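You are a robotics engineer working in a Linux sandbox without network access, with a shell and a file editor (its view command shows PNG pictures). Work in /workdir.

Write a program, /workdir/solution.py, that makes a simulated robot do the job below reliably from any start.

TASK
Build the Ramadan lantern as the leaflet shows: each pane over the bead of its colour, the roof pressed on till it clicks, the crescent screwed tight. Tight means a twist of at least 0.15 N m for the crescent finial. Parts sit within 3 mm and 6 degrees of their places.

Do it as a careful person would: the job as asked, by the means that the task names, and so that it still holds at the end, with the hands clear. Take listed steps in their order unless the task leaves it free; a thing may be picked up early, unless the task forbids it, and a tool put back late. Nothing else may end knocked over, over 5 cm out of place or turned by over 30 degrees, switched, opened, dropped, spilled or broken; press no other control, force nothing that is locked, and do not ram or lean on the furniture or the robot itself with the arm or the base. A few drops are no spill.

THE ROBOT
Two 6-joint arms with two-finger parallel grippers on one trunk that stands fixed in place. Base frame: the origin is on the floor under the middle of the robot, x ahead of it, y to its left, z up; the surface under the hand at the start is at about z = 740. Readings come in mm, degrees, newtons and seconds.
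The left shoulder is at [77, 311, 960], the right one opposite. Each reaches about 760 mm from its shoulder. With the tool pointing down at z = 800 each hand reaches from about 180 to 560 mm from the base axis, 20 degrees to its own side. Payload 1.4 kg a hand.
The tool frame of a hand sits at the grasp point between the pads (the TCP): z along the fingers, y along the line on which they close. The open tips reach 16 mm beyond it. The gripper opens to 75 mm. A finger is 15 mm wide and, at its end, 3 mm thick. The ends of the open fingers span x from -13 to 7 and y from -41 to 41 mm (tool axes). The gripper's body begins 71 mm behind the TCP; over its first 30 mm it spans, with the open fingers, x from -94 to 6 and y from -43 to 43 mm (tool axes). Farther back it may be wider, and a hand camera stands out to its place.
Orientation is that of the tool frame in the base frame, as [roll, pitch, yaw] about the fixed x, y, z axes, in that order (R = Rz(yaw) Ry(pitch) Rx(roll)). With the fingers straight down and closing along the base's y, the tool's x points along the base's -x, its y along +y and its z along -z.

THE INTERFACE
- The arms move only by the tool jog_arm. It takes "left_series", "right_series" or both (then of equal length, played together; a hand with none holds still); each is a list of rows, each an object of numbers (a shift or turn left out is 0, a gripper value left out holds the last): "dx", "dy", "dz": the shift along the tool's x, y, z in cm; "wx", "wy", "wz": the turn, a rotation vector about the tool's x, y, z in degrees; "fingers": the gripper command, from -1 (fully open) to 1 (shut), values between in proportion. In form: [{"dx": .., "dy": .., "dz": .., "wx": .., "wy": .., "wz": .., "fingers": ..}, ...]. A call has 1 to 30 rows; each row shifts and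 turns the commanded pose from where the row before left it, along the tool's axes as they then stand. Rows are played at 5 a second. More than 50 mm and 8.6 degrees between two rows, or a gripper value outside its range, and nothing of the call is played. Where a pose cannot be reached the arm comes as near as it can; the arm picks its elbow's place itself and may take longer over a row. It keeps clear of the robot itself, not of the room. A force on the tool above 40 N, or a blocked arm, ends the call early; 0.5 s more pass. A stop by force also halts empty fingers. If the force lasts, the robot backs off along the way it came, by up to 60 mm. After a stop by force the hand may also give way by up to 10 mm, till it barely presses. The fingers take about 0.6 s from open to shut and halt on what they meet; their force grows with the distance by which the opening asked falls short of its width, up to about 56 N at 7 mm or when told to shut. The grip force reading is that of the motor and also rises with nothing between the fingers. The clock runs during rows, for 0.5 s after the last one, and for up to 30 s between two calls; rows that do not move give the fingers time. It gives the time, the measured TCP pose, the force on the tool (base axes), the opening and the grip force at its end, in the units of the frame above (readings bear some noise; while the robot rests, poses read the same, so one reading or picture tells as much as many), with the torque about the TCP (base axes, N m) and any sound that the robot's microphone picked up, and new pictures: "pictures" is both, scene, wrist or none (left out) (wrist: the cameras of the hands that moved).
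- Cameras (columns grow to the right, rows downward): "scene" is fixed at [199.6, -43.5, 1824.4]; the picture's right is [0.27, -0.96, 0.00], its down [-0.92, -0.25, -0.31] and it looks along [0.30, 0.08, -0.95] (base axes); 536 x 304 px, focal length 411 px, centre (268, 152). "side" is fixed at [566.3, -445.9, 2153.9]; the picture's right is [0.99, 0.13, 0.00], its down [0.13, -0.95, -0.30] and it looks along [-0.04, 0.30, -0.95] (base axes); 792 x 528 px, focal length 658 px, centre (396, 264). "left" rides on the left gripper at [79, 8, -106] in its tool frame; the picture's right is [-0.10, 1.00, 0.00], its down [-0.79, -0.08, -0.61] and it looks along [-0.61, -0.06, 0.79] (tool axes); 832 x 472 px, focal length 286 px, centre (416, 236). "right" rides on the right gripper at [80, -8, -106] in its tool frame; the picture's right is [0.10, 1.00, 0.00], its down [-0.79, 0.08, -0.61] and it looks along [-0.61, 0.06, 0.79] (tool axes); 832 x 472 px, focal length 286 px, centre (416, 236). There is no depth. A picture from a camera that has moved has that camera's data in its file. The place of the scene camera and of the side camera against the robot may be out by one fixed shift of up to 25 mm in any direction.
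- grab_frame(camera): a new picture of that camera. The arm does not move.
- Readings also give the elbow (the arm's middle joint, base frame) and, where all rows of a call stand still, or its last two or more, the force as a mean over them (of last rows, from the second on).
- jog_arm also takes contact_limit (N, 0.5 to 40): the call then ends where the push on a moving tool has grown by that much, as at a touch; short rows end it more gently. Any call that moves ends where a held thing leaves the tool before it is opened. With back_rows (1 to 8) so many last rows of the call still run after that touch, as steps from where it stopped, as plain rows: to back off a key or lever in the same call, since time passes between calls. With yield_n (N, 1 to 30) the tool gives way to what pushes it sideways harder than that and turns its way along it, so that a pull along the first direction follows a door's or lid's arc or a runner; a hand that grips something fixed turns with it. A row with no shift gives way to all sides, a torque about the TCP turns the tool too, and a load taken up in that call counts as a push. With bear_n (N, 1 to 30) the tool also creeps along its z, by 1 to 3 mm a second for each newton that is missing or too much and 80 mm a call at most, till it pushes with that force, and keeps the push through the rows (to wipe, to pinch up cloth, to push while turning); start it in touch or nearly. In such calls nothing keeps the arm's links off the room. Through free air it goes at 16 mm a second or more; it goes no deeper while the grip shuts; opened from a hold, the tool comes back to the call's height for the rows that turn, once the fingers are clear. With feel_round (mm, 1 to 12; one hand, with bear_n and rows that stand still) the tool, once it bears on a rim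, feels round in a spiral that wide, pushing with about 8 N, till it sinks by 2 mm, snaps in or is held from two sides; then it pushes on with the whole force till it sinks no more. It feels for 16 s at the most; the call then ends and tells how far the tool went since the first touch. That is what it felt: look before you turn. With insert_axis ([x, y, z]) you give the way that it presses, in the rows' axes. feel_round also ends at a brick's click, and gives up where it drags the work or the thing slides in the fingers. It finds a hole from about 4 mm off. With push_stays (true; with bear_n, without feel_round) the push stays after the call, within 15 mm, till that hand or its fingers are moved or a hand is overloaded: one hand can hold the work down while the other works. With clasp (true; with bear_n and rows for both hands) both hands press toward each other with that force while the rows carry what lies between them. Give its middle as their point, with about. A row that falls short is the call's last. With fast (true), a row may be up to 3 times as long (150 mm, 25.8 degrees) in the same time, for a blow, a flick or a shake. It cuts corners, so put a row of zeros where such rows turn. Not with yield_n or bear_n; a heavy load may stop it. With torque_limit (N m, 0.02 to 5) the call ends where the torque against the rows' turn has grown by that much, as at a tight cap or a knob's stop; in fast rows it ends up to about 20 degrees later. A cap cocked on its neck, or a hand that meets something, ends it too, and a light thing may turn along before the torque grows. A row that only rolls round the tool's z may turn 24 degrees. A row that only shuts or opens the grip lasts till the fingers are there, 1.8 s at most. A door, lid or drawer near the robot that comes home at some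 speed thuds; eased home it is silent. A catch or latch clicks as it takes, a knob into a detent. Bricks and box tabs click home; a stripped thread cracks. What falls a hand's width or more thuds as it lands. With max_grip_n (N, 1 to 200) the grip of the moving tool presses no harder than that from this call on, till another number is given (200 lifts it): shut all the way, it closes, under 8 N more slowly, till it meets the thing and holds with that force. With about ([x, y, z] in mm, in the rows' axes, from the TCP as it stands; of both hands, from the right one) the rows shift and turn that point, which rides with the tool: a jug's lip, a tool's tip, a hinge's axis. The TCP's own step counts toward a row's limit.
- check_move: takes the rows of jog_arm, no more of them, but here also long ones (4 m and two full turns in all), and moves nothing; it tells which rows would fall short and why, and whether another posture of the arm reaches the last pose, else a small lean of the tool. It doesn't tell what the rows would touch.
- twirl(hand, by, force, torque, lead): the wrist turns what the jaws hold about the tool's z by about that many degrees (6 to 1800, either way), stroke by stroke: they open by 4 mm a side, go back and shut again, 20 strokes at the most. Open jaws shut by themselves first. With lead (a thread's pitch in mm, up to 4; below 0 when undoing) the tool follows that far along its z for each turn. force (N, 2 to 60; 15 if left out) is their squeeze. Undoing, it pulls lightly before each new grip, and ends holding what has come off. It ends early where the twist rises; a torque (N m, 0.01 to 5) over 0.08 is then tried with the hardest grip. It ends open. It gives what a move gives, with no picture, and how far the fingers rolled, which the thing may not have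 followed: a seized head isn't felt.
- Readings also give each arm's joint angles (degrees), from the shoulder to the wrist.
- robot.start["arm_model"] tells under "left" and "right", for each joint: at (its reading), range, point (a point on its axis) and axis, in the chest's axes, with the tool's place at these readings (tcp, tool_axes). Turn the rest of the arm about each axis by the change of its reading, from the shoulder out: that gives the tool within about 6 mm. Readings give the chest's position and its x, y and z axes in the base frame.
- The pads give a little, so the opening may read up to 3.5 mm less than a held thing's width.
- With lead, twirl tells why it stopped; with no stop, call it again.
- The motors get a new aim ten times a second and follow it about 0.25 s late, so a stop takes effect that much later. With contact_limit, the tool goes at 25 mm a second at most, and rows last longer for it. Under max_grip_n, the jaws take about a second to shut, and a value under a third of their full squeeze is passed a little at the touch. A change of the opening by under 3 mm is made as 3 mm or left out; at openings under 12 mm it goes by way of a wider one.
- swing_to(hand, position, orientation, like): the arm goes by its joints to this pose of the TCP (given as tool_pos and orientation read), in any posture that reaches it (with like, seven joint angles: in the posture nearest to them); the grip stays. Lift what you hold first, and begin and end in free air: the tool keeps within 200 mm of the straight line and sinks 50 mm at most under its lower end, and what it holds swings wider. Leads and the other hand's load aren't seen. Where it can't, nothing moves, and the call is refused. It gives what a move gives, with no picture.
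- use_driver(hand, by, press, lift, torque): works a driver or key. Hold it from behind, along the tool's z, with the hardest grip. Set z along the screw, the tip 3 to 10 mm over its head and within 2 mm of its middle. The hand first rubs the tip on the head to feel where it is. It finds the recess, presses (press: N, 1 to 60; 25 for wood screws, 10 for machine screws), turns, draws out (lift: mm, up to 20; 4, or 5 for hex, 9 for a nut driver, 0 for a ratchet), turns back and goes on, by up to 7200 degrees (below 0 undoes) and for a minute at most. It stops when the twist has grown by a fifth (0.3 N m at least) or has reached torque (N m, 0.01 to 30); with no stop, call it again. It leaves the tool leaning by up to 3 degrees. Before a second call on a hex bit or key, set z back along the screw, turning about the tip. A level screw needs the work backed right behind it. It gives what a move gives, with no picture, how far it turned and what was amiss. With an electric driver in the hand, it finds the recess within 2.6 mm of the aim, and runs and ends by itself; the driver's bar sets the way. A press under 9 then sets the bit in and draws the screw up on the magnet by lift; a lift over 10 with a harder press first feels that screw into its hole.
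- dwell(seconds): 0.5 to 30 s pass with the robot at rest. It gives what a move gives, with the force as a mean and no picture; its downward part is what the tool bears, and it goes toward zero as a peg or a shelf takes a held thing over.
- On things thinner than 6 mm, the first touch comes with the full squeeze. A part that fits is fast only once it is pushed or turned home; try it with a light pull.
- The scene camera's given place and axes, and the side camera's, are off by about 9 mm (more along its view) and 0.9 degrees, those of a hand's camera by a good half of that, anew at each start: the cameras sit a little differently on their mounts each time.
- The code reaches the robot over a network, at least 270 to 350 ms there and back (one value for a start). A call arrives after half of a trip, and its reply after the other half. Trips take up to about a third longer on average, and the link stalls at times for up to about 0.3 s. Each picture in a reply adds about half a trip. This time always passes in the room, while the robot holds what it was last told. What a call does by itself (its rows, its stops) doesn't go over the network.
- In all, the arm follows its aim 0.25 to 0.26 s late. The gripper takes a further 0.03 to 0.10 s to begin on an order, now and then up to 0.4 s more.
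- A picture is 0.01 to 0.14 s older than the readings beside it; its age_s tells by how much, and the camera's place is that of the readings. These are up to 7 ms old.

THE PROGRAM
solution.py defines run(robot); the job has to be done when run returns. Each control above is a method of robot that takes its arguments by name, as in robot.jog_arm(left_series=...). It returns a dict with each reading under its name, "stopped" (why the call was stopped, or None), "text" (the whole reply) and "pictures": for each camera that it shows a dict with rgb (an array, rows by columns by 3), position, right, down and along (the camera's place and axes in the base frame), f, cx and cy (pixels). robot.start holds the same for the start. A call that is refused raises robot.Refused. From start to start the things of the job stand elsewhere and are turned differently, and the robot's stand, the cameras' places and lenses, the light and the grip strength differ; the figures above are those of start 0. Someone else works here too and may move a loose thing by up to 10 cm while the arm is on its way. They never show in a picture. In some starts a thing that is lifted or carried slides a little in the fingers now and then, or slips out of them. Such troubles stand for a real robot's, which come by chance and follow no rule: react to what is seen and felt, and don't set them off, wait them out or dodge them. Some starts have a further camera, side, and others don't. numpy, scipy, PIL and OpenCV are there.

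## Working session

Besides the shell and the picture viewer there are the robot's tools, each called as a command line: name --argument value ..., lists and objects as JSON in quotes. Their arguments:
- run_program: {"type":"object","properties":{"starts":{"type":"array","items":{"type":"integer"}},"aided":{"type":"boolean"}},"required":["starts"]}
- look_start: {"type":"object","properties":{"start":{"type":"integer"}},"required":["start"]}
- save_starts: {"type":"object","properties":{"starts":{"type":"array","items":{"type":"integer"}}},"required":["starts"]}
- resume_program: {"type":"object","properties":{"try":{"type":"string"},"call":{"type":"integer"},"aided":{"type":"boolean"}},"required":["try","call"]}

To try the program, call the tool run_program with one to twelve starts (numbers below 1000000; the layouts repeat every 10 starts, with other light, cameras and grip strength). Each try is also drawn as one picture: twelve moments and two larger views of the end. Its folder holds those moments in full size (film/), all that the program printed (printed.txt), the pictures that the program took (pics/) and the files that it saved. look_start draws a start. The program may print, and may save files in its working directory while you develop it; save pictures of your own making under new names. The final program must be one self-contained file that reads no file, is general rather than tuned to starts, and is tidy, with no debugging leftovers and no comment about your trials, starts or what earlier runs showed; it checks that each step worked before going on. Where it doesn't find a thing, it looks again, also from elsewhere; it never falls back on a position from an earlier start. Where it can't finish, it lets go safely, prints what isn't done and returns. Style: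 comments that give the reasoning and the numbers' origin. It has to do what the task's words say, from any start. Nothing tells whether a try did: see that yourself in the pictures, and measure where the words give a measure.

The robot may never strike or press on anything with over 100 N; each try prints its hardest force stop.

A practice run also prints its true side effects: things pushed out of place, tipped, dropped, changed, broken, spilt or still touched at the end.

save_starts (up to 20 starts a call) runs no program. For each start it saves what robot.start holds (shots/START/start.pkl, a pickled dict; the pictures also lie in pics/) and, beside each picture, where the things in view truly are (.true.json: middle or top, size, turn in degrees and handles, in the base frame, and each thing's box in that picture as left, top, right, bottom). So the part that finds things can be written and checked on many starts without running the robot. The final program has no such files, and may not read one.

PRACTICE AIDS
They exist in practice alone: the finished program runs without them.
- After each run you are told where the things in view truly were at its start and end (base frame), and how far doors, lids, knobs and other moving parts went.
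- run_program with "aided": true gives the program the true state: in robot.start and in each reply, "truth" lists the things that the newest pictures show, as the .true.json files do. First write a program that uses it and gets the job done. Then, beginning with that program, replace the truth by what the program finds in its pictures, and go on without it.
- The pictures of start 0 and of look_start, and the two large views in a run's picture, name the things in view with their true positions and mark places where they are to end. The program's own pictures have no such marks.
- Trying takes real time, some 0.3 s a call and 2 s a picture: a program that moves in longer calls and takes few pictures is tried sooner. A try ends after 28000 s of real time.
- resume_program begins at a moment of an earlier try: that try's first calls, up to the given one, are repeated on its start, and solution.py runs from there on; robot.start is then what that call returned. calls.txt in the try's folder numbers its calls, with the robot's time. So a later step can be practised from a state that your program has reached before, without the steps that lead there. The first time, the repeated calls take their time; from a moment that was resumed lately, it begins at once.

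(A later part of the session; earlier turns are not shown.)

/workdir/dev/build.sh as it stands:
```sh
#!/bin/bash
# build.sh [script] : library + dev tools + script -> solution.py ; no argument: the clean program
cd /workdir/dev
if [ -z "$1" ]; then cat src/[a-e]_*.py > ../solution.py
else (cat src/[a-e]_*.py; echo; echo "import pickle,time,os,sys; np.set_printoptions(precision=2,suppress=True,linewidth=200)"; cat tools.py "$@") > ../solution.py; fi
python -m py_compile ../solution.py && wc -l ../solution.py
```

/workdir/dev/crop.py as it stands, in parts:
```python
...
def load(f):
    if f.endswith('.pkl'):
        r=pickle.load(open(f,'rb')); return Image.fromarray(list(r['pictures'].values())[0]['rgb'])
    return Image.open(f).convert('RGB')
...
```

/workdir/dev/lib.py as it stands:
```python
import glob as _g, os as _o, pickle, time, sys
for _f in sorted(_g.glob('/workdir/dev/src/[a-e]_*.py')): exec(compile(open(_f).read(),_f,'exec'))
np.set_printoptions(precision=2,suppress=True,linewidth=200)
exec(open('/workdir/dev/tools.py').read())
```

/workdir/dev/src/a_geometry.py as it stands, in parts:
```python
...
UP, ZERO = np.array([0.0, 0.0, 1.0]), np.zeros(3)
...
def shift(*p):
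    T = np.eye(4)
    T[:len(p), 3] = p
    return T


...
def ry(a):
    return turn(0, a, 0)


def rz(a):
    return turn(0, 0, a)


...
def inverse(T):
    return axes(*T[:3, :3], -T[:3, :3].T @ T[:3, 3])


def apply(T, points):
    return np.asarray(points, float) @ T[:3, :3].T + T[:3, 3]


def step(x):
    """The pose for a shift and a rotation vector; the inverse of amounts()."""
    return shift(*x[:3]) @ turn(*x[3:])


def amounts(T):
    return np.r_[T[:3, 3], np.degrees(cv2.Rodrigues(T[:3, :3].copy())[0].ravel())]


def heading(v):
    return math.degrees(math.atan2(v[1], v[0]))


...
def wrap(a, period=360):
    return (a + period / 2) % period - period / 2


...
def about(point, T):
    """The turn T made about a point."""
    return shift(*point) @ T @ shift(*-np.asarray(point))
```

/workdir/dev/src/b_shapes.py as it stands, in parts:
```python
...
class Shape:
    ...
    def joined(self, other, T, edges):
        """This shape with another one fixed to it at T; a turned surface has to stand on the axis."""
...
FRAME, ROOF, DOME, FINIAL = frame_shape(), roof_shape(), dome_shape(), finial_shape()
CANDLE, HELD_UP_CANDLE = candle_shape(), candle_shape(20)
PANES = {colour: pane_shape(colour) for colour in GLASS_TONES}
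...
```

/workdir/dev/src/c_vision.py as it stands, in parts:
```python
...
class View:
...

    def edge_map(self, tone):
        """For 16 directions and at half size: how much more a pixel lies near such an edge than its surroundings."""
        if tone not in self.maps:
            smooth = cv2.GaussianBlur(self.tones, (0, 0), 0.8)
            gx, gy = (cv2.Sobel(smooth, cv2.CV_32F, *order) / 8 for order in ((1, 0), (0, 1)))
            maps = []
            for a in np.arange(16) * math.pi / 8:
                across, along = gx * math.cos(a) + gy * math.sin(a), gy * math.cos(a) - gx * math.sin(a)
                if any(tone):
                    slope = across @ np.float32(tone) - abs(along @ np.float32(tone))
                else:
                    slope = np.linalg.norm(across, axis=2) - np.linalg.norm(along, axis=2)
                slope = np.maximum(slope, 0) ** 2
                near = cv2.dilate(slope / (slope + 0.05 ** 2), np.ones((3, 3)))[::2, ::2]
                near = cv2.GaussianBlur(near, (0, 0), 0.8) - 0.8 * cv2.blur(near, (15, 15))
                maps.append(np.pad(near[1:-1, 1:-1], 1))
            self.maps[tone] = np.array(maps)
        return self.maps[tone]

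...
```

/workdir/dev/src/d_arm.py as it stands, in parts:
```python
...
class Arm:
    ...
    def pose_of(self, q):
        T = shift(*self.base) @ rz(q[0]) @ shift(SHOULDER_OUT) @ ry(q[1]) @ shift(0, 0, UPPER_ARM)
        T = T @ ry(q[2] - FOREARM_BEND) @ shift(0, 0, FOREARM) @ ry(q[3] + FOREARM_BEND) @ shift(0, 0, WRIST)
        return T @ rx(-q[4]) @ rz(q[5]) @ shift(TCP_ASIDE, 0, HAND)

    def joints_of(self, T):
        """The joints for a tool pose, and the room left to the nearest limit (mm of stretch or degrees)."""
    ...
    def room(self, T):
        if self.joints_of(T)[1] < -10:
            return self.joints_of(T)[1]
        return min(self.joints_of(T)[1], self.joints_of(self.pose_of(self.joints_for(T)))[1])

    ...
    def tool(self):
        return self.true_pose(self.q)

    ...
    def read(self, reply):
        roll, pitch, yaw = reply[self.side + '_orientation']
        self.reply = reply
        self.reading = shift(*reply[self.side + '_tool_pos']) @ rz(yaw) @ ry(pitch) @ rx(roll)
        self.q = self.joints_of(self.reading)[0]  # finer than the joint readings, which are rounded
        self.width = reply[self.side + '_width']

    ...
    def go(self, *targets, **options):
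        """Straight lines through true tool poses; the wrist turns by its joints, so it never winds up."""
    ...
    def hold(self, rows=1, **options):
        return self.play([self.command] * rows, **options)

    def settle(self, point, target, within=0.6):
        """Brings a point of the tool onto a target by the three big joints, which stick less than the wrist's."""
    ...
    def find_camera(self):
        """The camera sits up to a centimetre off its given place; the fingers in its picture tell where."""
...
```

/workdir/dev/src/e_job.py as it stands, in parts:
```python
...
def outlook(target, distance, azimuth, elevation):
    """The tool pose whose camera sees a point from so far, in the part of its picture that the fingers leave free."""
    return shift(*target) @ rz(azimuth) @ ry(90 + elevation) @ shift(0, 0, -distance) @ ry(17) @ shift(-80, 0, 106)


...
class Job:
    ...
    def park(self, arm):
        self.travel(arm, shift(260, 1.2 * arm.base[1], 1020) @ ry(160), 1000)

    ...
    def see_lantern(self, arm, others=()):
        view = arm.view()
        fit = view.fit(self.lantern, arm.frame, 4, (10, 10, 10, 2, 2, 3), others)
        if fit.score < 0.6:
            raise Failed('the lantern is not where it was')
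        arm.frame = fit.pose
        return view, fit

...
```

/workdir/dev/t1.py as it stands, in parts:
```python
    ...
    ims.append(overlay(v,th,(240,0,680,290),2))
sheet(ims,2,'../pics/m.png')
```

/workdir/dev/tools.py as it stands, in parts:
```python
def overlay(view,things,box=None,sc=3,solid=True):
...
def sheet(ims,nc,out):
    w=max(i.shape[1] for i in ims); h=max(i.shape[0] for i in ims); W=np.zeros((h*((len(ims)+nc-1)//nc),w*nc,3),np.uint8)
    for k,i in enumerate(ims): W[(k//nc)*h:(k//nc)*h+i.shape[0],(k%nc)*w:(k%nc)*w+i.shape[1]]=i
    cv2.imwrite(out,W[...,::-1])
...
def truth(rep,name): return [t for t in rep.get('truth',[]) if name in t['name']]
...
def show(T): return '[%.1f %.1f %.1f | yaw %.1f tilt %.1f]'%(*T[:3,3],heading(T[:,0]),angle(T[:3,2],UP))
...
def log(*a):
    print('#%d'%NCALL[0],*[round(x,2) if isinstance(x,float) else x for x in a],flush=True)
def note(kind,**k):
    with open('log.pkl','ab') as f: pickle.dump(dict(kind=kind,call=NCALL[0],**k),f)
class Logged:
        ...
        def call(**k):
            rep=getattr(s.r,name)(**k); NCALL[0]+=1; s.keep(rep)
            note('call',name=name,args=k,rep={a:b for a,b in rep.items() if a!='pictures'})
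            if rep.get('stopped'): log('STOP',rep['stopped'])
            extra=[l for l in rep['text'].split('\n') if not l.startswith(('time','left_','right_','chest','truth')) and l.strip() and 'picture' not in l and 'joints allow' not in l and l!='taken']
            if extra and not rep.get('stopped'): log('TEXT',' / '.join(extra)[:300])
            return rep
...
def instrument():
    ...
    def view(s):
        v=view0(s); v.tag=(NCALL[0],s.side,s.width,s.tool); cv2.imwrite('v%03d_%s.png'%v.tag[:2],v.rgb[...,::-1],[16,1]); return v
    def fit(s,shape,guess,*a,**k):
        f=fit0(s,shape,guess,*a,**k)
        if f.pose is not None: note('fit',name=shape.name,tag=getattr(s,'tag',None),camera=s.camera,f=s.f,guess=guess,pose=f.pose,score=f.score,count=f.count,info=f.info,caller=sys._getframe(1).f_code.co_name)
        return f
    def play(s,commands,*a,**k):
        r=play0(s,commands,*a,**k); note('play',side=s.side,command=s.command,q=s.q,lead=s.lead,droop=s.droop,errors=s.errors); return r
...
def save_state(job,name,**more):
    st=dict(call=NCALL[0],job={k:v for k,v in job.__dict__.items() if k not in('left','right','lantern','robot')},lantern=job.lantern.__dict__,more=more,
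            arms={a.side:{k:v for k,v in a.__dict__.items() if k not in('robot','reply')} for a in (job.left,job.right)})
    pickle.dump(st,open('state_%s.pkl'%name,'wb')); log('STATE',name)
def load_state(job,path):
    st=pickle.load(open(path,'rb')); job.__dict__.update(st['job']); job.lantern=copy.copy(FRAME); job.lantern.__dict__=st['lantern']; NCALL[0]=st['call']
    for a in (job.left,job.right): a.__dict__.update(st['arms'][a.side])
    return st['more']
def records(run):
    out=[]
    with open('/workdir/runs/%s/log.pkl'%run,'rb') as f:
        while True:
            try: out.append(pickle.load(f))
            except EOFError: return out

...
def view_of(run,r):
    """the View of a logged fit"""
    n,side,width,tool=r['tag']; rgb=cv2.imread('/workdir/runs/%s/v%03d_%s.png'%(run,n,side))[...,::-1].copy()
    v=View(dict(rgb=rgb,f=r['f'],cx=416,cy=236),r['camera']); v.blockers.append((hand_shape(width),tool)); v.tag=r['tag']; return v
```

resume_program --try "014_start104" --call 97 --aided true

```text
start 104: the program ran to its end; ended at 253 s after 43 calls; force stops 0; side effects: none; picture: runs/016_start104/film.png
truly, at the start (base frame, mm): lantern frame middle [516.0, -16.0, 804.0], turned 88.0 degrees; tall wax candle middle [412.0, 324.0, 795.0], turned -85.0 degrees; red pane middle [477.0, 330.0, 803.0], turned -85.0 degrees; green pane middle [470.0, 406.0, 803.0], turned -85.0 degrees; blue pane middle [483.0, 254.0, 803.0], turned -85.0 degrees; red pane middle [543.0, 412.0, 803.0], turned -85.0 degrees; green pane middle [556.0, 261.0, 803.0], turned -85.0 degrees; blue pane middle [549.0, 336.0, 803.0], turned -85.0 degrees; copper dome middle [518.0, -421.0, 773.0], turned -132.0 degrees; lantern roof middle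 [396.0, -270.0, 808.0], turned -59.0 degrees; crescent finial middle [384.0, -438.0, 749.0], turned -109.0 degrees; roof board middle [485.0, -300.0, 746.0], turned -90.0 degrees; pane board middle [482.0, 331.0, 756.0], turned -85.0 degrees
truly, at the end (base frame, mm): lantern frame middle [310.0, -51.0, 804.0], turned 26.0 degrees; tall wax candle middle [412.0, 324.0, 795.0], turned -85.0 degrees; red pane middle [477.0, 330.0, 803.0], turned -85.0 degrees; green pane middle [470.0, 406.0, 803.0], turned -85.0 degrees; blue pane middle [483.0, 254.0, 803.0], turned -85.0 degrees; red pane middle [543.0, 412.0, 803.0], turned -85.0 degrees; green pane middle [556.0, 261.0, 803.0], turned -85.0 degrees; blue pane middle [549.0, 336.0, 803.0], turned -85.0 degrees; copper dome middle [309.0, -51.0, 937.0], turned -80.0 degrees; lantern roof middle [310.0, -51.0, 916.0], turned -34.0 degrees; crescent finial middle [310.0, -51.0, 991.0], turned -167.0 degrees; roof board middle [487.0, -297.0, 746.0], turned -90.0 degrees; pane board middle [482.0, 331.0, 756.0], turned -85.0 degrees
#101 line [-2.12  0.9  20.48  0.99  1.64 -1.67] [  1.78   0.4   16.1  -88.83  91.14 -62.27]
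#107 line [ 0.03  1.97  1.86  0.7   1.73 -1.59] [  1.86   0.46  15.68 -89.41  90.56 -62.98]
#114 line [ 0.13 -0.2   0.17  1.02  1.39 -0.25] [  2.01   0.6   15.34 -89.32  90.42 -64.12]
#118 line [-0.72  0.13 -0.84  0.41 -0.31 -1.97] [  2.19   0.46  15.14 -91.36  89.3  -64.58]
#125 line [-2.16  0.68  0.35  0.5   0.99 -0.41] [  2.16   0.55  15.24 -91.8   88.8  -65.27]
#128 line [ 0.18  1.04  0.19  0.24  0.87 -0.72] [  2.1    0.51  15.36 -92.36  88.44 -65.25]
#129 STATE over
#130 lower None [ 0.68 -0.14 -0.59  0.08  0.11  0.12] [-2.4, -0.1, 0.3]
#131 [([310.0, -52.0, 997.0], -167.0, 1), ([310.0, -52.0, 937.0], -80.0, 0)]
#132 lower None [-0.36  0.45  1.18 -0.32 -0.58 -0.23] [-1.9, 0.3, 0.5]
#133 [([310.0, -52.0, 995.0], -167.0, 1), ([310.0, -52.0, 937.0], -80.0, 0)]
#134 lower None [ 0.16 -0.76  4.22 -0.62 -0.03 -0.  ] [0.9, -0.5, 3.3]
#135 [([310.0, -52.0, 994.0], -167.0, 1), ([310.0, -52.0, 937.0], -80.0, 0)]
#136 lower None [-0.39 -0.    9.18 -1.54  0.23 -0.32] [-0.8, -1.4, 3.1]
#137 [([311.0, -52.0, 993.0], -167.0, 2), ([309.0, -51.0, 937.0], -80.0, 0)]
#137 STATE on
#140 [{'name': 'crescent finial', 'centre': [310.0, -51.0, 991.0], 'size': [32.0, 24.0, 54.0], 'yaw': -167.0, 'tilt': 0, 'foot_top_z': [964.0, 1018.0]}]
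#140 STATE set
```

```bash
cd /workdir/dev; cat > x_five.py <<'E'
def run(robot):
    instrument(); R=Logged(robot); job=Job(R); m=load_state(job,'/workdir/runs/016_start104/state_set.pkl'); a=job.right; L=job.left; job.safe=1030
    a.go(shift(0,0,110)@a.tool)
    h=heading(a.frame[:3,3]-a.base); c=apply(a.frame,[0,0,237])
    G=lambda az,z=0: shift(*c)@shift(0,0,z)@rz(az)@ry(167)
    a.go(shift(0,0,70)@shift(*c)@rz(h)@ry(150),width=50,pictures='wrist'); v,f=job.see_lantern(a); log(f.score,f.count,show(a.frame))
    f=max((v.fit(FINIAL,a.frame@shift(0,0,224)@rz(y),4,(1,1,4,1,1,15)) for y in range(0,180,20)),key=lambda f:f.score); log(f.score,f.count,show(inverse(a.frame)@f.pose))
    c=apply(a.frame,[0,0,237]); az=h+wrap(heading(f.pose[:,0])-h,180)
    a.go(G(az,40),pictures='wrist'); job.see_lantern(a);  c=apply(a.frame,[0,0,237]); a.go(G(az),pace=.4)
    for k in range(14):
        a.settle(ZERO,c,1.2); a.hold(width=0,max_grip_n=40); w=a.width; t0=a.reply['right_wrist_torque']
        az0=az; az=h-90
        s=a.go(*[G(x,-3) for x in np.linspace(az0,az,7)[1:]],torque_limit=.15,pictures='wrist')
        log(k,w,a.width,s,t0,a.reply['right_wrist_torque'],a.reply['right_ft_force'],(a.command-a.q),a.tool[:3,3]-c,[(t['centre'],t['yaw'],t['tilt']) for t in truth(a.reply,'finial')+truth(a.reply,'frame')])
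        if s: break
        a.hold(width=50); az=h+90
        a.go(*[G(x) for x in np.linspace(h-90,az,7)[1:]])
    save_state(job,'snug',c=c)
    for k in range(8):
        a.play([a.command+[0,0,0,0,0,.6]]*3,pictures='wrist' if k%2 else 'none')
        log(k,a.q[5],a.reply['right_wrist_torque'],(a.command-a.q),[(t['centre'],t['yaw'],t['tilt']) for t in truth(a.reply,'finial')+truth(a.reply,'frame')])
    a.hold(width=50); a.go(shift(0,0,70)@a.tool)
E
./build.sh x_five.py
```

```text
987 ../solution.py
```

resume_program --try "016_start104" --call 140 --aided true

```text
start 104: the program crashed; ended at 253 s after 0 calls; force stops 0; side effects: none; picture: runs/017_start104/film.png
truly, at the start (base frame, mm): lantern frame middle [516.0, -16.0, 804.0], turned 88.0 degrees; tall wax candle middle [412.0, 324.0, 795.0], turned -85.0 degrees; red pane middle [477.0, 330.0, 803.0], turned -85.0 degrees; green pane middle [470.0, 406.0, 803.0], turned -85.0 degrees; blue pane middle [483.0, 254.0, 803.0], turned -85.0 degrees; red pane middle [543.0, 412.0, 803.0], turned -85.0 degrees; green pane middle [556.0, 261.0, 803.0], turned -85.0 degrees; blue pane middle [549.0, 336.0, 803.0], turned -85.0 degrees; copper dome middle [518.0, -421.0, 773.0], turned -132.0 degrees; lantern roof middle [396.0, -270.0, 808.0], turned -59.0 degrees; crescent finial middle [384.0, -438.0, 749.0], turned -109.0 degrees; roof board middle [485.0, -300.0, 746.0], turned -90.0 degrees; pane board middle [482.0, 331.0, 756.0], turned -85.0 degrees
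truly, at the end (base frame, mm): lantern frame middle [310.0, -51.0, 804.0], turned 26.0 degrees; tall wax candle middle [412.0, 324.0, 795.0], turned -85.0 degrees; red pane middle [477.0, 330.0, 803.0], turned -85.0 degrees; green pane middle [470.0, 406.0, 803.0], turned -85.0 degrees; blue pane middle [483.0, 254.0, 803.0], turned -85.0 degrees; red pane middle [543.0, 412.0, 803.0], turned -85.0 degrees; green pane middle [556.0, 261.0, 803.0], turned -85.0 degrees; blue pane middle [549.0, 336.0, 803.0], turned -85.0 degrees; copper dome middle [309.0, -51.0, 937.0], turned -80.0 degrees; lantern roof middle [310.0, -51.0, 916.0], turned -34.0 degrees; crescent finial middle [310.0, -51.0, 991.0], turned -167.0 degrees; roof board middle [487.0, -297.0, 746.0], turned -90.0 degrees; pane board middle [482.0, 331.0, 756.0], turned -85.0 degrees
Traceback (most recent call last):
  File "solution.py", line 968, in run
    a.go(shift(0,0,110)@a.tool)
    ~~~~^^^^^^^^^^^^^^^^^^^^^^^
  File "solution.py", line 607, in go
    raise Failed('a pose is out of reach')
<run_path>.Failed: a pose is out of reach
```

```bash
cd /workdir/dev; sed -i 's/    a.go(shift(0,0,110)@a.tool)/    a.go(shift(0,0,25)@a.tool); a.go(shift(a.tool[0,3]+20,a.tool[1,3]+20,1090)@rz(30)@ry(140))/' x_five.py; ./build.sh x_five.py
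```

```text
987 ../solution.py
```

resume_program --try "016_start104" --call 140 --aided true

```text
start 104: the program crashed; ended at 262 s after 3 calls; force stops 0; side effects: none; picture: runs/018_start104/film.png
truly, at the start (base frame, mm): lantern frame middle [516.0, -16.0, 804.0], turned 88.0 degrees; tall wax candle middle [412.0, 324.0, 795.0], turned -85.0 degrees; red pane middle [477.0, 330.0, 803.0], turned -85.0 degrees; green pane middle [470.0, 406.0, 803.0], turned -85.0 degrees; blue pane middle [483.0, 254.0, 803.0], turned -85.0 degrees; red pane middle [543.0, 412.0, 803.0], turned -85.0 degrees; green pane middle [556.0, 261.0, 803.0], turned -85.0 degrees; blue pane middle [549.0, 336.0, 803.0], turned -85.0 degrees; copper dome middle [518.0, -421.0, 773.0], turned -132.0 degrees; lantern roof middle [396.0, -270.0, 808.0], turned -59.0 degrees; crescent finial middle [384.0, -438.0, 749.0], turned -109.0 degrees; roof board middle [485.0, -300.0, 746.0], turned -90.0 degrees; pane board middle [482.0, 331.0, 756.0], turned -85.0 degrees
truly, at the end (base frame, mm): lantern frame middle [310.0, -51.0, 804.0], turned 26.0 degrees; tall wax candle middle [412.0, 324.0, 795.0], turned -85.0 degrees; red pane middle [477.0, 330.0, 803.0], turned -85.0 degrees; green pane middle [470.0, 406.0, 803.0], turned -85.0 degrees; blue pane middle [483.0, 254.0, 803.0], turned -85.0 degrees; red pane middle [543.0, 412.0, 803.0], turned -85.0 degrees; green pane middle [556.0, 261.0, 803.0], turned -85.0 degrees; blue pane middle [549.0, 336.0, 803.0], turned -85.0 degrees; copper dome middle [309.0, -51.0, 937.0], turned -80.0 degrees; lantern roof middle [310.0, -51.0, 916.0], turned -34.0 degrees; crescent finial middle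 [310.0, -51.0, 991.0], turned -167.0 degrees; pane board middle [482.0, 331.0, 756.0], turned -85.0 degrees; roof board middle [487.0, -297.0, 746.0], turned -90.0 degrees
Traceback (most recent call last):
  File "solution.py", line 971, in run
    a.go(shift(0,0,70)@shift(*c)@rz(h)@ry(150),width=50,pictures='wrist'); v,f=job.see_lantern(a); log(f.score,f.count,show(a.frame))
                                                                               ~~~~~~~~~~~~~~~^^^
  File "solution.py", line 739, in see_lantern
    raise Failed('the lantern is not where it was')
<run_path>.Failed: the lantern is not where it was
```

```bash
cd /workdir/dev; cat > ov.py <<'E'
# ov.py run scale ncol call[,call..] [name filter]: overlays of the last fit of each (call, shape)
from lib import *
run,sc,nc=sys.argv[1],float(sys.argv[2]),int(sys.argv[3]); calls=[int(c) for c in sys.argv[4].split(',')]; flt=sys.argv[5] if len(sys.argv)>5 else ''
R=records(run); ims=[]
def shape_of(r):
    if r.get('shape'): s=copy.copy(FRAME); s.__dict__=shapes[r['shape']]; return s
    return {s.name:s for s in (FRAME,ROOF,DOME,FINIAL,CANDLE,*PANES.values())}[r['name']]
shapes={r['key']:r['data'] for r in R if r['kind']=='shape'}
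for c in calls:
    F=[r for r in R if r['kind']=='fit' and r['call']==c and r['name']!='hand' and flt in r['name']]; best={}
    for r in F:
        if r['name'] not in best or r['score']>=best[r['name']]['score']-.02: best[r['name']]=r
    if not best: continue
    for r in best.values(): print(c,r['name'],r['caller'],round(r['score'],2),r['count'],show(r['pose']))
    im=overlay(view_of(run,F[-1]),[(shape_of(r),r['pose']) for r in best.values()],sc=sc); cv2.putText(im,str(c),(3,14),0,.5,(255,255,255)); ims.append(im)
sheet(ims,nc,'../pics/m.png')
E
python - <<'E'
p='tools.py'; s=open(p).read()
s=s.replace("        if f.pose is not None: note('fit',name=shape.name,","        key=(shape.name,len(shape.marks),len(shape.solids),float(shape.limbs.sum()))\n        if key not in KNOWN: KNOWN.add(key); note('shape',key=key,data=shape.__dict__)\n        if f.pose is not None: note('fit',shape=key,name=shape.name,")
s=s.replace("LOG=[];","KNOWN=set();")
open(p,'w').write(s)
E
python - <<'E'
from lib import *
R=records('018_start104'); r=[r for r in R if r['kind']=='fit'][-1]; print(r['score'],r['count'],show(r['guess']),show(r['pose']))
S=FRAME.joined(ROOF,shift(0,0,120),True).joined(DOME,shift(0,0,176),True)
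st=pickle.load(open('../runs/016_start104/state_set.pkl','rb')); S.__dict__=st['lantern']
v=view_of('018_start104',r); ims=[overlay(v,[(S,r['pose'])],sc=4)]
R=records('016_start104'); r=[r for r in R if r['kind']=='fit'][-2:]; v=view_of('016_start104',r[0]); print([(x['score'],x['count']) for x in r]); ims.append(overlay(v,[(FINIAL,r[0]['pose']),(S,r[1]['pose'])],sc=3))
sheet(ims,2,'../pics/m.png')
E
```

```text
0.56056770621352 181 [290.2 -51.7 736.5 | yaw 26.6 tilt 3.2] [295.3 -50.2 737.2 | yaw 22.8 tilt 2.6]
[(0.6933922578071711, 95), (0.8699357984364054, 57)]
```

View /workdir/pics/m.png

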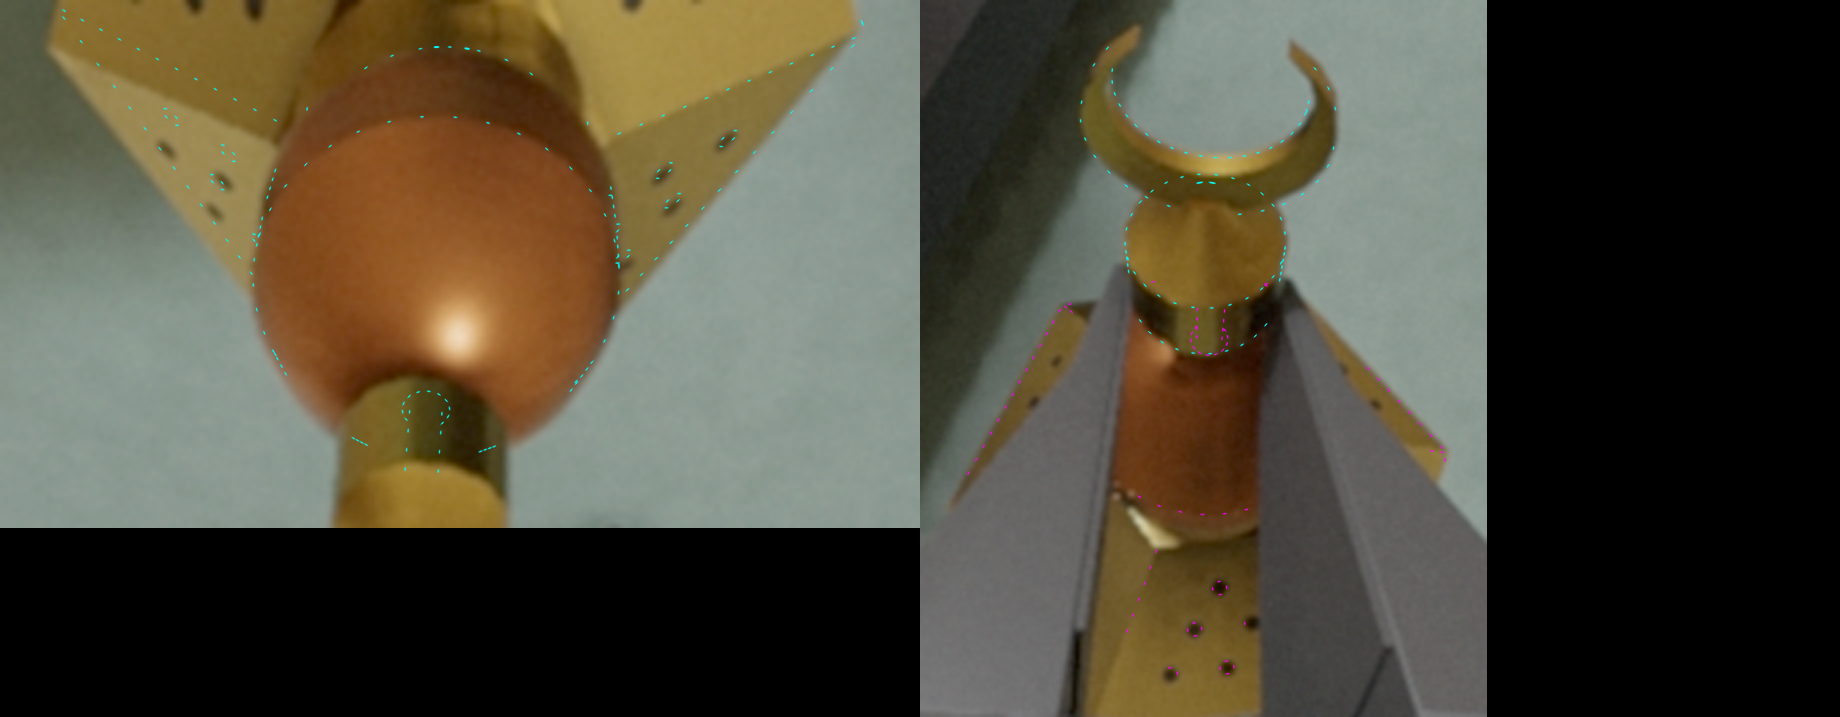

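```bash
cd /workdir/dev; python - <<'E'
p='src/c_vision.py'; s=open(p).read()
s=s.replace('''    def edge_map(self, tone):''','''    def refit(self, shape, guess, doubt, others=(), good=0.8, tries=12):
        """Fits from the guess and, unless that is good, from poses scattered within the doubt about its middle."""
        best, dice = self.fit(shape, guess, 4, doubt, others), np.random.default_rng(0)
        for _ in range(tries):
            if best.score > good:
                break
            start = guess @ about(shape.middle, step(dice.normal(0, 0.6, 6) * doubt))
            best = max(best, self.fit(shape, start, 8, doubt, others), key=lambda fit: fit.score)
        return best

    def edge_map(self, tone):''')
open(p,'w').write(s)
p='src/e_job.py'; s=open(p).read()
s=s.replace("fit = view.fit(self.lantern, arm.frame, 4, (10, 10, 10, 2, 2, 3), others)","fit = view.refit(self.lantern, arm.frame, (10, 10, 10, 2, 2, 3), others)")
open(p,'w').write(s)
E
sed -i 's/    h=heading(a.frame\[:3,3\]-a.base); c=apply/    job.lantern=job.lantern.joined(FINIAL,shift(0,0,222),False); a.frame=pickle.load(open("\/workdir\/runs\/012_start104\/state_dome.pkl","rb"))["arms"]["right"]["frame"]\n    h=heading(a.frame[:3,3]-a.base); c=apply/' x_five.py; ./build.sh x_five.py
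```

```text
1000 ../solution.py
```

resume_program --try "016_start104" --call 140 --aided true

```text
start 104: the program ran to its end; ended at 522 s after 72 calls; force stops 0; side effects: none; picture: runs/019_start104/film.png
truly, at the start (base frame, mm): lantern frame middle [516.0, -16.0, 804.0], turned 88.0 degrees; tall wax candle middle [412.0, 324.0, 795.0], turned -85.0 degrees; red pane middle [477.0, 330.0, 803.0], turned -85.0 degrees; green pane middle [470.0, 406.0, 803.0], turned -85.0 degrees; blue pane middle [483.0, 254.0, 803.0], turned -85.0 degrees; red pane middle [543.0, 412.0, 803.0], turned -85.0 degrees; green pane middle [556.0, 261.0, 803.0], turned -85.0 degrees; blue pane middle [549.0, 336.0, 803.0], turned -85.0 degrees; copper dome middle [518.0, -421.0, 773.0], turned -132.0 degrees; lantern roof middle [396.0, -270.0, 808.0], turned -59.0 degrees; crescent finial middle [384.0, -438.0, 749.0], turned -109.0 degrees; roof board middle [485.0, -300.0, 746.0], turned -90.0 degrees; pane board middle [482.0, 331.0, 756.0], turned -85.0 degrees
truly, at the end (base frame, mm): lantern frame middle [310.0, -51.0, 804.0], turned 26.0 degrees; tall wax candle middle [412.0, 324.0, 795.0], turned -85.0 degrees; red pane middle [477.0, 330.0, 803.0], turned -85.0 degrees; green pane middle [470.0, 406.0, 803.0], turned -85.0 degrees; blue pane middle [483.0, 254.0, 803.0], turned -85.0 degrees; red pane middle [543.0, 412.0, 803.0], turned -85.0 degrees; green pane middle [556.0, 261.0, 803.0], turned -85.0 degrees; blue pane middle [549.0, 336.0, 803.0], turned -85.0 degrees; copper dome middle [309.0, -51.0, 937.0], turned -80.0 degrees; lantern roof middle [310.0, -51.0, 916.0], turned -34.0 degrees; crescent finial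 middle [310.0, -51.0, 985.0], turned 175.0 degrees; pane board middle [482.0, 331.0, 756.0], turned -85.0 degrees; roof board middle [487.0, -297.0, 746.0], turned -90.0 degrees
.07 -0.29  0.13  0.94] [ 0.72 -1.11 -1.87] [([310.0, -51.0, 987.0], -43.0, 0), ([310.0, -51.0, 804.0], 26.0, 0)]
#183 8 23.2 23.2 None [0.05, -0.04, -0.01] [0.02, 0.08, 0.07] [0.0, -1.5, -0.5] [ 0.53  0.54  0.07 -0.39  0.04  0.95] [ 0.61 -0.91 -2.16] [([310.0, -51.0, 987.0], 137.0, 0), ([310.0, -51.0, 804.0], 26.0, 0)]
#190 9 23.2 23.2 None [-0.09, 0.08, -0.04] [-0.02, -0.1, 0.06] [-1.4, -3.5, 0.0] [ 0.61  1.11 -0.01 -0.36 -0.22  1.1 ] [ 0.05 -0.37  0.56] [([310.0, -51.0, 986.0], -43.0, 0), ([310.0, -51.0, 804.0], 26.0, 0)]
#194 10 23.2 23.2 None [-0.09, 0.05, -0.03] [-0.29, 0.25, 0.04] [-1.1, -1.8, 0.4] [ 0.59  1.03 -0.43 -0.04  0.01  1.06] [ 0.23 -0.81 -2.3 ] [([310.0, -51.0, 986.0], 137.0, 0), ([310.0, -51.0, 804.0], 26.0, 0)]
#198 11 23.2 23.2 None [-0.08, 0.04, 0.05] [0.02, -0.01, 0.05] [-0.2, -1.4, 0.9] [ 0.67  0.85 -0.22 -0.23 -0.23  1.22] [-0.18 -0.3  -2.28] [([310.0, -51.0, 985.0], -43.0, 0), ([310.0, -51.0, 804.0], 26.0, 0)]
#202 STOP stopped in row 22 (right hand): the torque grew by the amount asked; the commanded pose is now the measured one
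#202 12 23.2 23.2 stopped in row 22 (right hand): the torque grew by the amount asked; the commanded pose is now the measured one [-0.07, 0.09, 0.03] [0.15, -0.17, -0.08] [0.4, 0.9, 1.2] [0. 0. 0. 0. 0. 0.] [ 0.9  -0.36 -2.19] [([310.0, -51.0, 985.0], 177.0, 0), ([310.0, -51.0, 804.0], 26.0, 0)]
#202 STATE snug
#203 0 44.54 [0.11, -0.1, 0.04] [-0.   0.   0.  -0.   0.   0.6] [([310.0, -51.0, 985.0], 177.0, 0), ([310.0, -51.0, 804.0], 26.0, 0)]
#204 1 44.68 [0.08, -0.08, 0.07] [-0.05 -0.01  0.01 -0.03  0.03  1.05] [([310.0, -51.0, 985.0], 177.0, 0), ([310.0, -51.0, 804.0], 26.0, 0)]
#205 2 44.76 [-0.17, 0.15, 0.08] [-0.05  0.16 -0.18  0.13  0.05  1.58] [([310.0, -51.0, 985.0], 177.0, 0), ([310.0, -51.0, 804.0], 26.0, 0)]
#206 3 44.9 [-0.18, 0.07, 0.11] [ 0.02  0.07 -0.09  0.03  0.    2.03] [([310.0, -51.0, 985.0], 177.0, 0), ([310.0, -51.0, 804.0], 26.0, 0)]
#207 4 45.38 [-0.26, 0.1, 0.16] [ 0.03  0.12 -0.15  0.03  0.03  2.16] [([310.0, -51.0, 985.0], 176.0, 0), ([310.0, -51.0, 804.0], 26.0, 0)]
#208 5 46.01 [-0.28, 0.1, 0.17] [ 0.    0.09 -0.14 -0.07  0.14  2.13] [([310.0, -51.0, 985.0], 176.0, 0), ([310.0, -51.0, 804.0], 26.0, 0)]
#209 6 46.6 [-0.28, 0.1, 0.17] [ 0.01  0.09 -0.1  -0.2   0.26  2.14] [([310.0, -51.0, 985.0], 175.0, 0), ([310.0, -51.0, 804.0], 26.0, 0)]
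#210 7 46.97 [-0.27, 0.12, 0.16] [ 0.    0.17 -0.21 -0.1   0.34  2.36] [([310.0, -51.0, 985.0], 175.0, 0), ([310.0, -51.0, 804.0], 26.0, 0)]
```

```bash
cd /workdir; cut -c1-260 runs/019_start104/printed.txt | head -12; cd dev; python - <<'E'
from lib import *
R=records('019_start104'); t=0
for r in R:
    if r['kind']=='call' and 176<r['call']<204: print(r['call'],round(r['rep']['time']-t,1),len(r['args']['right_series']),r['rep']['right_wrist_torque'],r['rep']['right_ft_force'])
    if r['kind']=='call': t=r['rep']['time']
E
```

```text
#143 0.86 152 [304.4 -47.6 738.3 | yaw 24.6 tilt 0.2]
#143 0.71 106 [1.3 -0.1 224.0 | yaw 168.0 tilt 0.4]
#149 0 23.2 23.2 None [0.0, -0.01, -0.02] [-0.27, 0.16, 0.04] [-0.3, -0.7, 0.6] [-0.13  0.99 -0.13 -0.01  0.23  0.82] [ 1.44 -1.77  0.99] [([310.0, -51.0, 991.0], 137.0, 0), ([310.0, -51.0, 804.0], 26.0, 0)]
#153 1 23.2 23.2 None [0.02, -0.02, 0.0] [0.05, 0.09, 0.03] [-0.8, -2.2, -0.2] [ 0.23  0.7  -0.31  0.12  0.25  0.73] [ 0.62 -1.01 -2.17] [([310.0, -51.0, 990.0], -43.0, 0), ([310.0, -51.0, 804.0], 26.0, 0)]
#157 2 23.2 23.2 None [0.04, -0.09, 0.02] [-0.18, 0.11, -0.01] [0.8, -0.4, 1.2] [ 0.26  0.72 -0.33  0.18  0.28  0.8 ] [ 0.72 -1.01 -2.08] [([310.0, -51.0, 990.0], 137.0, 0), ([310.0, -51.0, 804.0], 26.0, 0)]
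#162 3 23.2 23.2 None [-0.05, 0.03, 0.01] [-0.26, 0.26, 0.08] [0.3, -1.0, 0.4] [ 0.3   1.1  -0.61  0.45  0.31  1.  ] [ 0.83 -1.18 -1.42] [([310.0, -51.0, 989.0], -42.0, 0), ([310.0, -51.0, 804.0], 26.0, 0)]
#167 4 23.2 23.2 None [-0.01, 0.0, 0.01] [-0.21, 0.21, 0.02] [1.2, -0.6, 2.1] [ 0.17  0.85 -0.1  -0.1   0.38  1.05] [ 0.23 -0.5  -0.88] [([310.0, -51.0, 989.0], 138.0, 0), ([310.0, -51.0, 804.0], 26.0, 0)]
#171 5 23.2 23.2 None [-0.03, 0.03, -0.01] [0.03, -0.06, 0.03] [-1.1, -1.4, 1.2] [ 0.38  0.79 -0.29  0.04  0.03  1.13] [ 0.31 -0.79 -2.28] [([310.0, -51.0, 988.0], -42.0, 0), ([310.0, -51.0, 804.0], 26.0, 0)]
#175 6 23.2 23.2 None [0.0, -0.02, 0.06] [-0.25, 0.29, 0.03] [1.0, -0.4, 0.7] [ 0.37  0.91 -0.33 -0.04 -0.02  0.82] [-0.16 -0.41 -1.7 ] [([309.0, -51.0, 988.0], 137.0, 0), ([310.0, -51.0, 804.0], 26.0, 0)]
#179 7 23.2 23.2 None [-0.01, 0.02, 0.03] [0.15, -0.21, 0.07] [-2.1, -3.3, 0.6] [ 0.48  0.7  -0.07 -0.29  0.13  0.94] [ 0.72 -1.11 -1.87] [([310.0, -51.0, 987.0], -43.0, 0), ([310.0, -51.0, 804.0], 26.0, 0)]
#183 8 23.2 23.2 None [0.05, -0.04, -0.01] [0.02, 0.08, 0.07] [0.0, -1.5, -0.5] [ 0.53  0.54  0.07 -0.39  0.04  0.95] [ 0.61 -0.91 -2.16] [([310.0, -51.0, 987.0], 137.0, 0), ([310.0, -51.0, 804.0], 26.0, 0)]
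#190 9 23.2 23.2 None [-0.09, 0.08, -0.04] [-0.02, -0.1, 0.06] [-1.4, -3.5, 0.0] [ 0.61  1.11 -0.01 -0.36 -0.22  1.1 ] [ 0.05 -0.37  0.56] [([310.0, -51.0, 986.0], -43.0, 0), ([310.0, -51.0, 804.0], 26.0, 0)]
177 6.3 27 [-0.03, -0.05, 0.0] [-0.9, -0.6, -0.7]
178 2.1 1 [-0.01, 0.02, 0.03] [0.2, 1.7, 1.1]
179 9.3 28 [0.15, -0.21, 0.07] [-2.1, -3.3, 0.6]
180 1.4 1 [0.01, 0.0, 0.02] [-1.3, -0.8, 0.1]
181 6.4 27 [-0.03, 0.01, -0.06] [-1.9, -0.7, 0.1]
182 2.4 1 [0.05, -0.04, -0.01] [0.7, 0.2, -0.2]
183 9.7 28 [0.02, 0.08, 0.07] [0.0, -1.5, -0.5]
184 1.4 1 [-0.02, -0.03, 0.04] [-0.8, -1.9, -0.1]
185 6.4 27 [0.0, -0.04, -0.03] [-1.8, -1.6, -0.9]
186 1.1 1 [0.0, 0.0, -0.05] [0.1, -0.4, -0.3]
187 1.0 1 [-0.04, 0.01, 0.01] [-1.3, 0.2, -1.8]
188 1.1 1 [-0.02, -0.02, -0.03] [-0.9, -0.9, -1.7]
189 1.9 1 [-0.09, 0.08, -0.04] [0.9, 0.2, 1.0]
190 8.1 28 [-0.02, -0.1, 0.06] [-1.4, -3.5, 0.0]
191 1.4 1 [-0.04, -0.02, 0.06] [-1.8, -2.5, 0.6]
192 6.6 27 [0.03, 0.01, 0.0] [-2.8, -2.2, -2.7]
193 1.8 1 [-0.09, 0.05, -0.03] [0.3, -0.2, 1.4]
194 9.7 28 [-0.29, 0.25, 0.04] [-1.1, -1.8, 0.4]
195 1.4 1 [0.01, 0.0, -0.01] [-1.4, -2.2, -0.5]
196 6.5 27 [0.01, 0.02, -0.06] [-0.9, -1.6, -0.4]
197 2.1 1 [-0.08, 0.04, 0.05] [-1.0, -0.8, -0.2]
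198 9.0 28 [0.02, -0.01, 0.05] [-0.2, -1.4, 0.9]
199 1.5 1 [-0.03, 0.02, 0.03] [-0.2, -1.0, 0.5]
200 6.4 27 [-0.03, -0.02, -0.04] [-1.1, -0.4, 0.2]
201 1.9 1 [-0.07, 0.09, 0.03] [-1.4, -0.7, 0.5]
202 7.6 28 [0.15, -0.17, -0.08] [0.4, 0.9, 1.2]
203 1.7 3 [0.11, -0.1, 0.04] [-0.9, -0.2, -0.2]
```

```bash
cd /workdir/dev; cat > x_six.py <<'E'
def run(robot):
    instrument(); R=Logged(robot); job=Job(R); m=load_state(job,'/workdir/runs/019_start104/state_snug.pkl'); a=job.right
    c=m['c']
    for k in range(32):
        T=about(c,rz(-2))@a.aim
        a.play([a.joints_of(T)[0]]*3,pictures='wrist' if k%3==2 else 'none')
        log(k,round(heading(a.tool[:,1]),1),a.reply['right_wrist_torque'][2],a.reply['right_ft_force'],(a.command-a.q)[3:],[(t['centre'][2],t['yaw']) for t in truth(a.reply,'finial')+truth(a.reply,'frame')] if k%3==2 else '')
    a.hold(width=50); a.go(shift(0,0,70)@a.tool)
E
./build.sh x_six.py
```

```text
985 ../solution.py
```

resume_program --try "019_start104" --call 202 --aided true

```text
start 104: the program crashed; ended at 557 s after 33 calls; force stops 0; side effects: none; picture: runs/020_start104/film.png
truly, at the start (base frame, mm): lantern frame middle [516.0, -16.0, 804.0], turned 88.0 degrees; tall wax candle middle [412.0, 324.0, 795.0], turned -85.0 degrees; red pane middle [477.0, 330.0, 803.0], turned -85.0 degrees; green pane middle [470.0, 406.0, 803.0], turned -85.0 degrees; blue pane middle [483.0, 254.0, 803.0], turned -85.0 degrees; red pane middle [543.0, 412.0, 803.0], turned -85.0 degrees; green pane middle [556.0, 261.0, 803.0], turned -85.0 degrees; blue pane middle [549.0, 336.0, 803.0], turned -85.0 degrees; copper dome middle [518.0, -421.0, 773.0], turned -132.0 degrees; lantern roof middle [396.0,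 -270.0, 808.0], turned -59.0 degrees; crescent finial middle [384.0, -438.0, 749.0], turned -109.0 degrees; roof board middle [485.0, -300.0, 746.0], turned -90.0 degrees; pane board middle [482.0, 331.0, 756.0], turned -85.0 degrees
truly, at the end (base frame, mm): lantern frame middle [310.0, -52.0, 804.0], turned 24.0 degrees; tall wax candle middle [412.0, 324.0, 795.0], turned -85.0 degrees; red pane middle [477.0, 330.0, 803.0], turned -85.0 degrees; green pane middle [470.0, 406.0, 803.0], turned -85.0 degrees; blue pane middle [483.0, 254.0, 803.0], turned -85.0 degrees; red pane middle [543.0, 412.0, 803.0], turned -85.0 degrees; green pane middle [556.0, 261.0, 803.0], turned -85.0 degrees; blue pane middle [549.0, 336.0, 803.0], turned -85.0 degrees; copper dome middle [310.0, -52.0, 937.0], turned -82.0 degrees; lantern roof middle [310.0, -52.0, 916.0], turned -36.0 degrees; crescent finial middle [310.0, -52.0, 985.0], turned 149.0 degrees; roof board middle [487.0, -297.0, 746.0], turned -90.0 degrees; pane board middle [482.0, 331.0, 756.0], turned -85.0 degrees
 
#205 2 81.3 0.2 [0.4, -0.2, -0.7] [ 0.59 -0.34  1.98] [(985.0, 173.0), (804.0, 26.0)]
#206 3 79.5 0.2 [0.6, 0.8, 0.4] [ 0.75 -0.42  2.19] 
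#207 4 77.6 0.25 [0.5, 0.5, -0.6] [ 0.89 -0.47  2.32] 
#208 5 75.9 0.24 [1.0, 0.0, 0.6] [ 0.92 -0.58  2.62] [(985.0, 168.0), (804.0, 26.0)]
#209 6 74.1 0.28 [0.0, 0.0, 1.0] [ 1.11 -0.64  2.85] 
#210 7 72.4 0.3 [1.0, 0.0, -0.4] [ 1.17 -0.63  3.02] 
#211 8 70.4 0.39 [0.8, 1.0, 0.9] [ 1.07 -0.55  3.01] [(985.0, 163.0), (804.0, 26.0)]
#212 9 68.5 0.32 [-0.3, -0.1, -0.1] [ 1.19 -0.66  3.09] 
#213 10 66.9 0.4 [0.2, -0.1, 0.4] [ 1.3  -0.68  3.48] 
#214 11 64.6 0.44 [-0.9, -1.7, 0.1] [ 0.99 -0.62  3.19] [(985.0, 158.0), (804.0, 26.0)]
#215 12 63.0 0.48 [0.5, -0.3, 1.0] [ 1.25 -0.67  3.64] 
#216 13 61.1 0.48 [0.4, 0.1, -0.8] [ 1.38 -0.67  3.65] 
#217 14 59.2 0.55 [0.7, 0.4, -0.7] [ 1.3 -0.6  3.7] [(985.0, 153.0), (804.0, 26.0)]
#218 15 56.8 0.43 [-0.4, -0.4, 0.4] [ 1.18 -0.51  3.42] 
#219 16 54.9 0.39 [0.1, -1.5, 0.0] [ 1.13 -0.36  3.46] 
#220 17 52.9 0.45 [0.4, 1.3, 0.5] [ 1.48 -0.39  3.48] [(985.0, 151.0), (804.0, 24.0)]
#221 18 50.4 0.37 [-1.4, -1.0, -0.1] [ 0.94 -0.37  2.96] 
#222 19 48.3 0.31 [-0.5, 0.4, -0.4] [ 1.01 -0.44  2.89] 
#223 20 46.1 0.35 [-2.0, -1.3, -0.2] [ 0.91 -0.5   2.55] [(985.0, 150.0), (804.0, 24.0)]
#224 21 44.1 0.32 [-2.0, -1.0, -0.4] [ 1.04 -0.58  2.56] 
#225 22 42.1 0.25 [-1.3, -1.5, 0.1] [ 1.04 -0.64  2.57] 
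#226 23 40.1 0.22 [-2.1, -0.4, 0.2] [ 1.22 -0.71  2.59] [(985.0, 149.0), (804.0, 24.0)]
#227 24 37.7 0.25 [-1.5, -0.3, -1.0] [ 1.27 -0.76  2.19] 
#228 25 35.6 0.15 [0.9, -0.1, 0.2] [ 1.35 -0.81  1.99] 
#229 26 33.4 0.17 [-0.9, 0.9, 0.5] [ 1.22 -0.79  1.87] [(985.0, 149.0), (804.0, 24.0)]
#230 27 31.4 0.15 [-1.1, 1.9, 0.2] [ 1.35 -0.83  1.8 ] 
#231 28 29.2 0.11 [-0.6, -0.9, 0.9] [ 0.94 -0.95  1.65] 
#232 29 27.1 0.07 [-1.6, 1.5, 1.0] [ 0.87 -1.14  1.63] [(985.0, 149.0), (804.0, 24.0)]
#233 30 25.5 0.1 [-1.0, 1.9, 0.3] [ 0.99 -1.08  2.07] 
#234 31 24.0 0.2 [-1.6, -0.8, 0.0] [ 1.2  -1.02  2.6 ] 
Traceback (most recent call last):
  File "solution.py", line 985, in run
    a.hold(width=50); a.go(shift(0,0,70)@a.tool)
                      ~~~~^^^^^^^^^^^^^^^^^^^^^^
  File "solution.py", line 617, in go
    raise Failed('a pose is out of reach')
<run_path>.Failed: a pose is out of reach
```

```bash
cd /workdir
cd dev; cat > x_survey.py <<'E'
def run(robot):
    instrument(); R=Logged(robot); job=Job(R); start=int(os.getcwd().split('start')[-1]); data=[]
    for a in (job.left,job.right): a.find_camera()
    for a in (job.left,job.right): job.park(a)
    fy=truth(robot.start,'frame')[0]['centre'][1]
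    for a,L in ((job.right,[((490,-60),400,45,0),((490,-330),380,50,0),((490,-480),380,50,0),((480,fy-350),300,55,25)]),(job.left,[((490,0),400,45,0),((490,300),380,40,0),((490,fy+320),300,50,-20)])):
        for c,d,e,az in L:
            c=np.array([*c,780.]); T=outlook(c,d,heading(c-a.base)+az,e)
            if a.room(T)<3: log('no',c,a.room(T)); continue
            a.go(T,width=6,pictures='wrist'); rep=dict(a.reply); rep['pictures']={a.side:rep['pictures'][a.side]}; data.append((a.side,a.mount,rep))
        job.park(a)
    pickle.dump((robot.start['truth'],data),open('data.pkl','wb'))
    if start%10<2:
        a=job.right; rng=np.random.default_rng(start); out=[]
        while len(out)<250:
            q=rng.uniform([-60,-50,90,-85,-70,-115],[80,50,168,85,70,115]); T=a.pose_of(q)
            if T[2,2]>.3 or not 760<T[2,3]<1150 or T[0,3]<100 or a.joints_of(T)[1]<1 or abs(a.joints_of(T)[0]-q).max()>1: continue
            x=amounts(inverse(a.aim)@T)/[10,10,10,1,1,1]
            try: out.append((q,robot.check_move(right_series=[dict(zip(('dx','dy','dz','wx','wy','wz'),map(float,x)))])['text']))
            except robot.Refused as e: out.append((q,'REF '+str(e)))
        pickle.dump(out,open('checks.pkl','wb'))
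E
./build.sh x_survey.py
```

```text
998 ../solution.py
```

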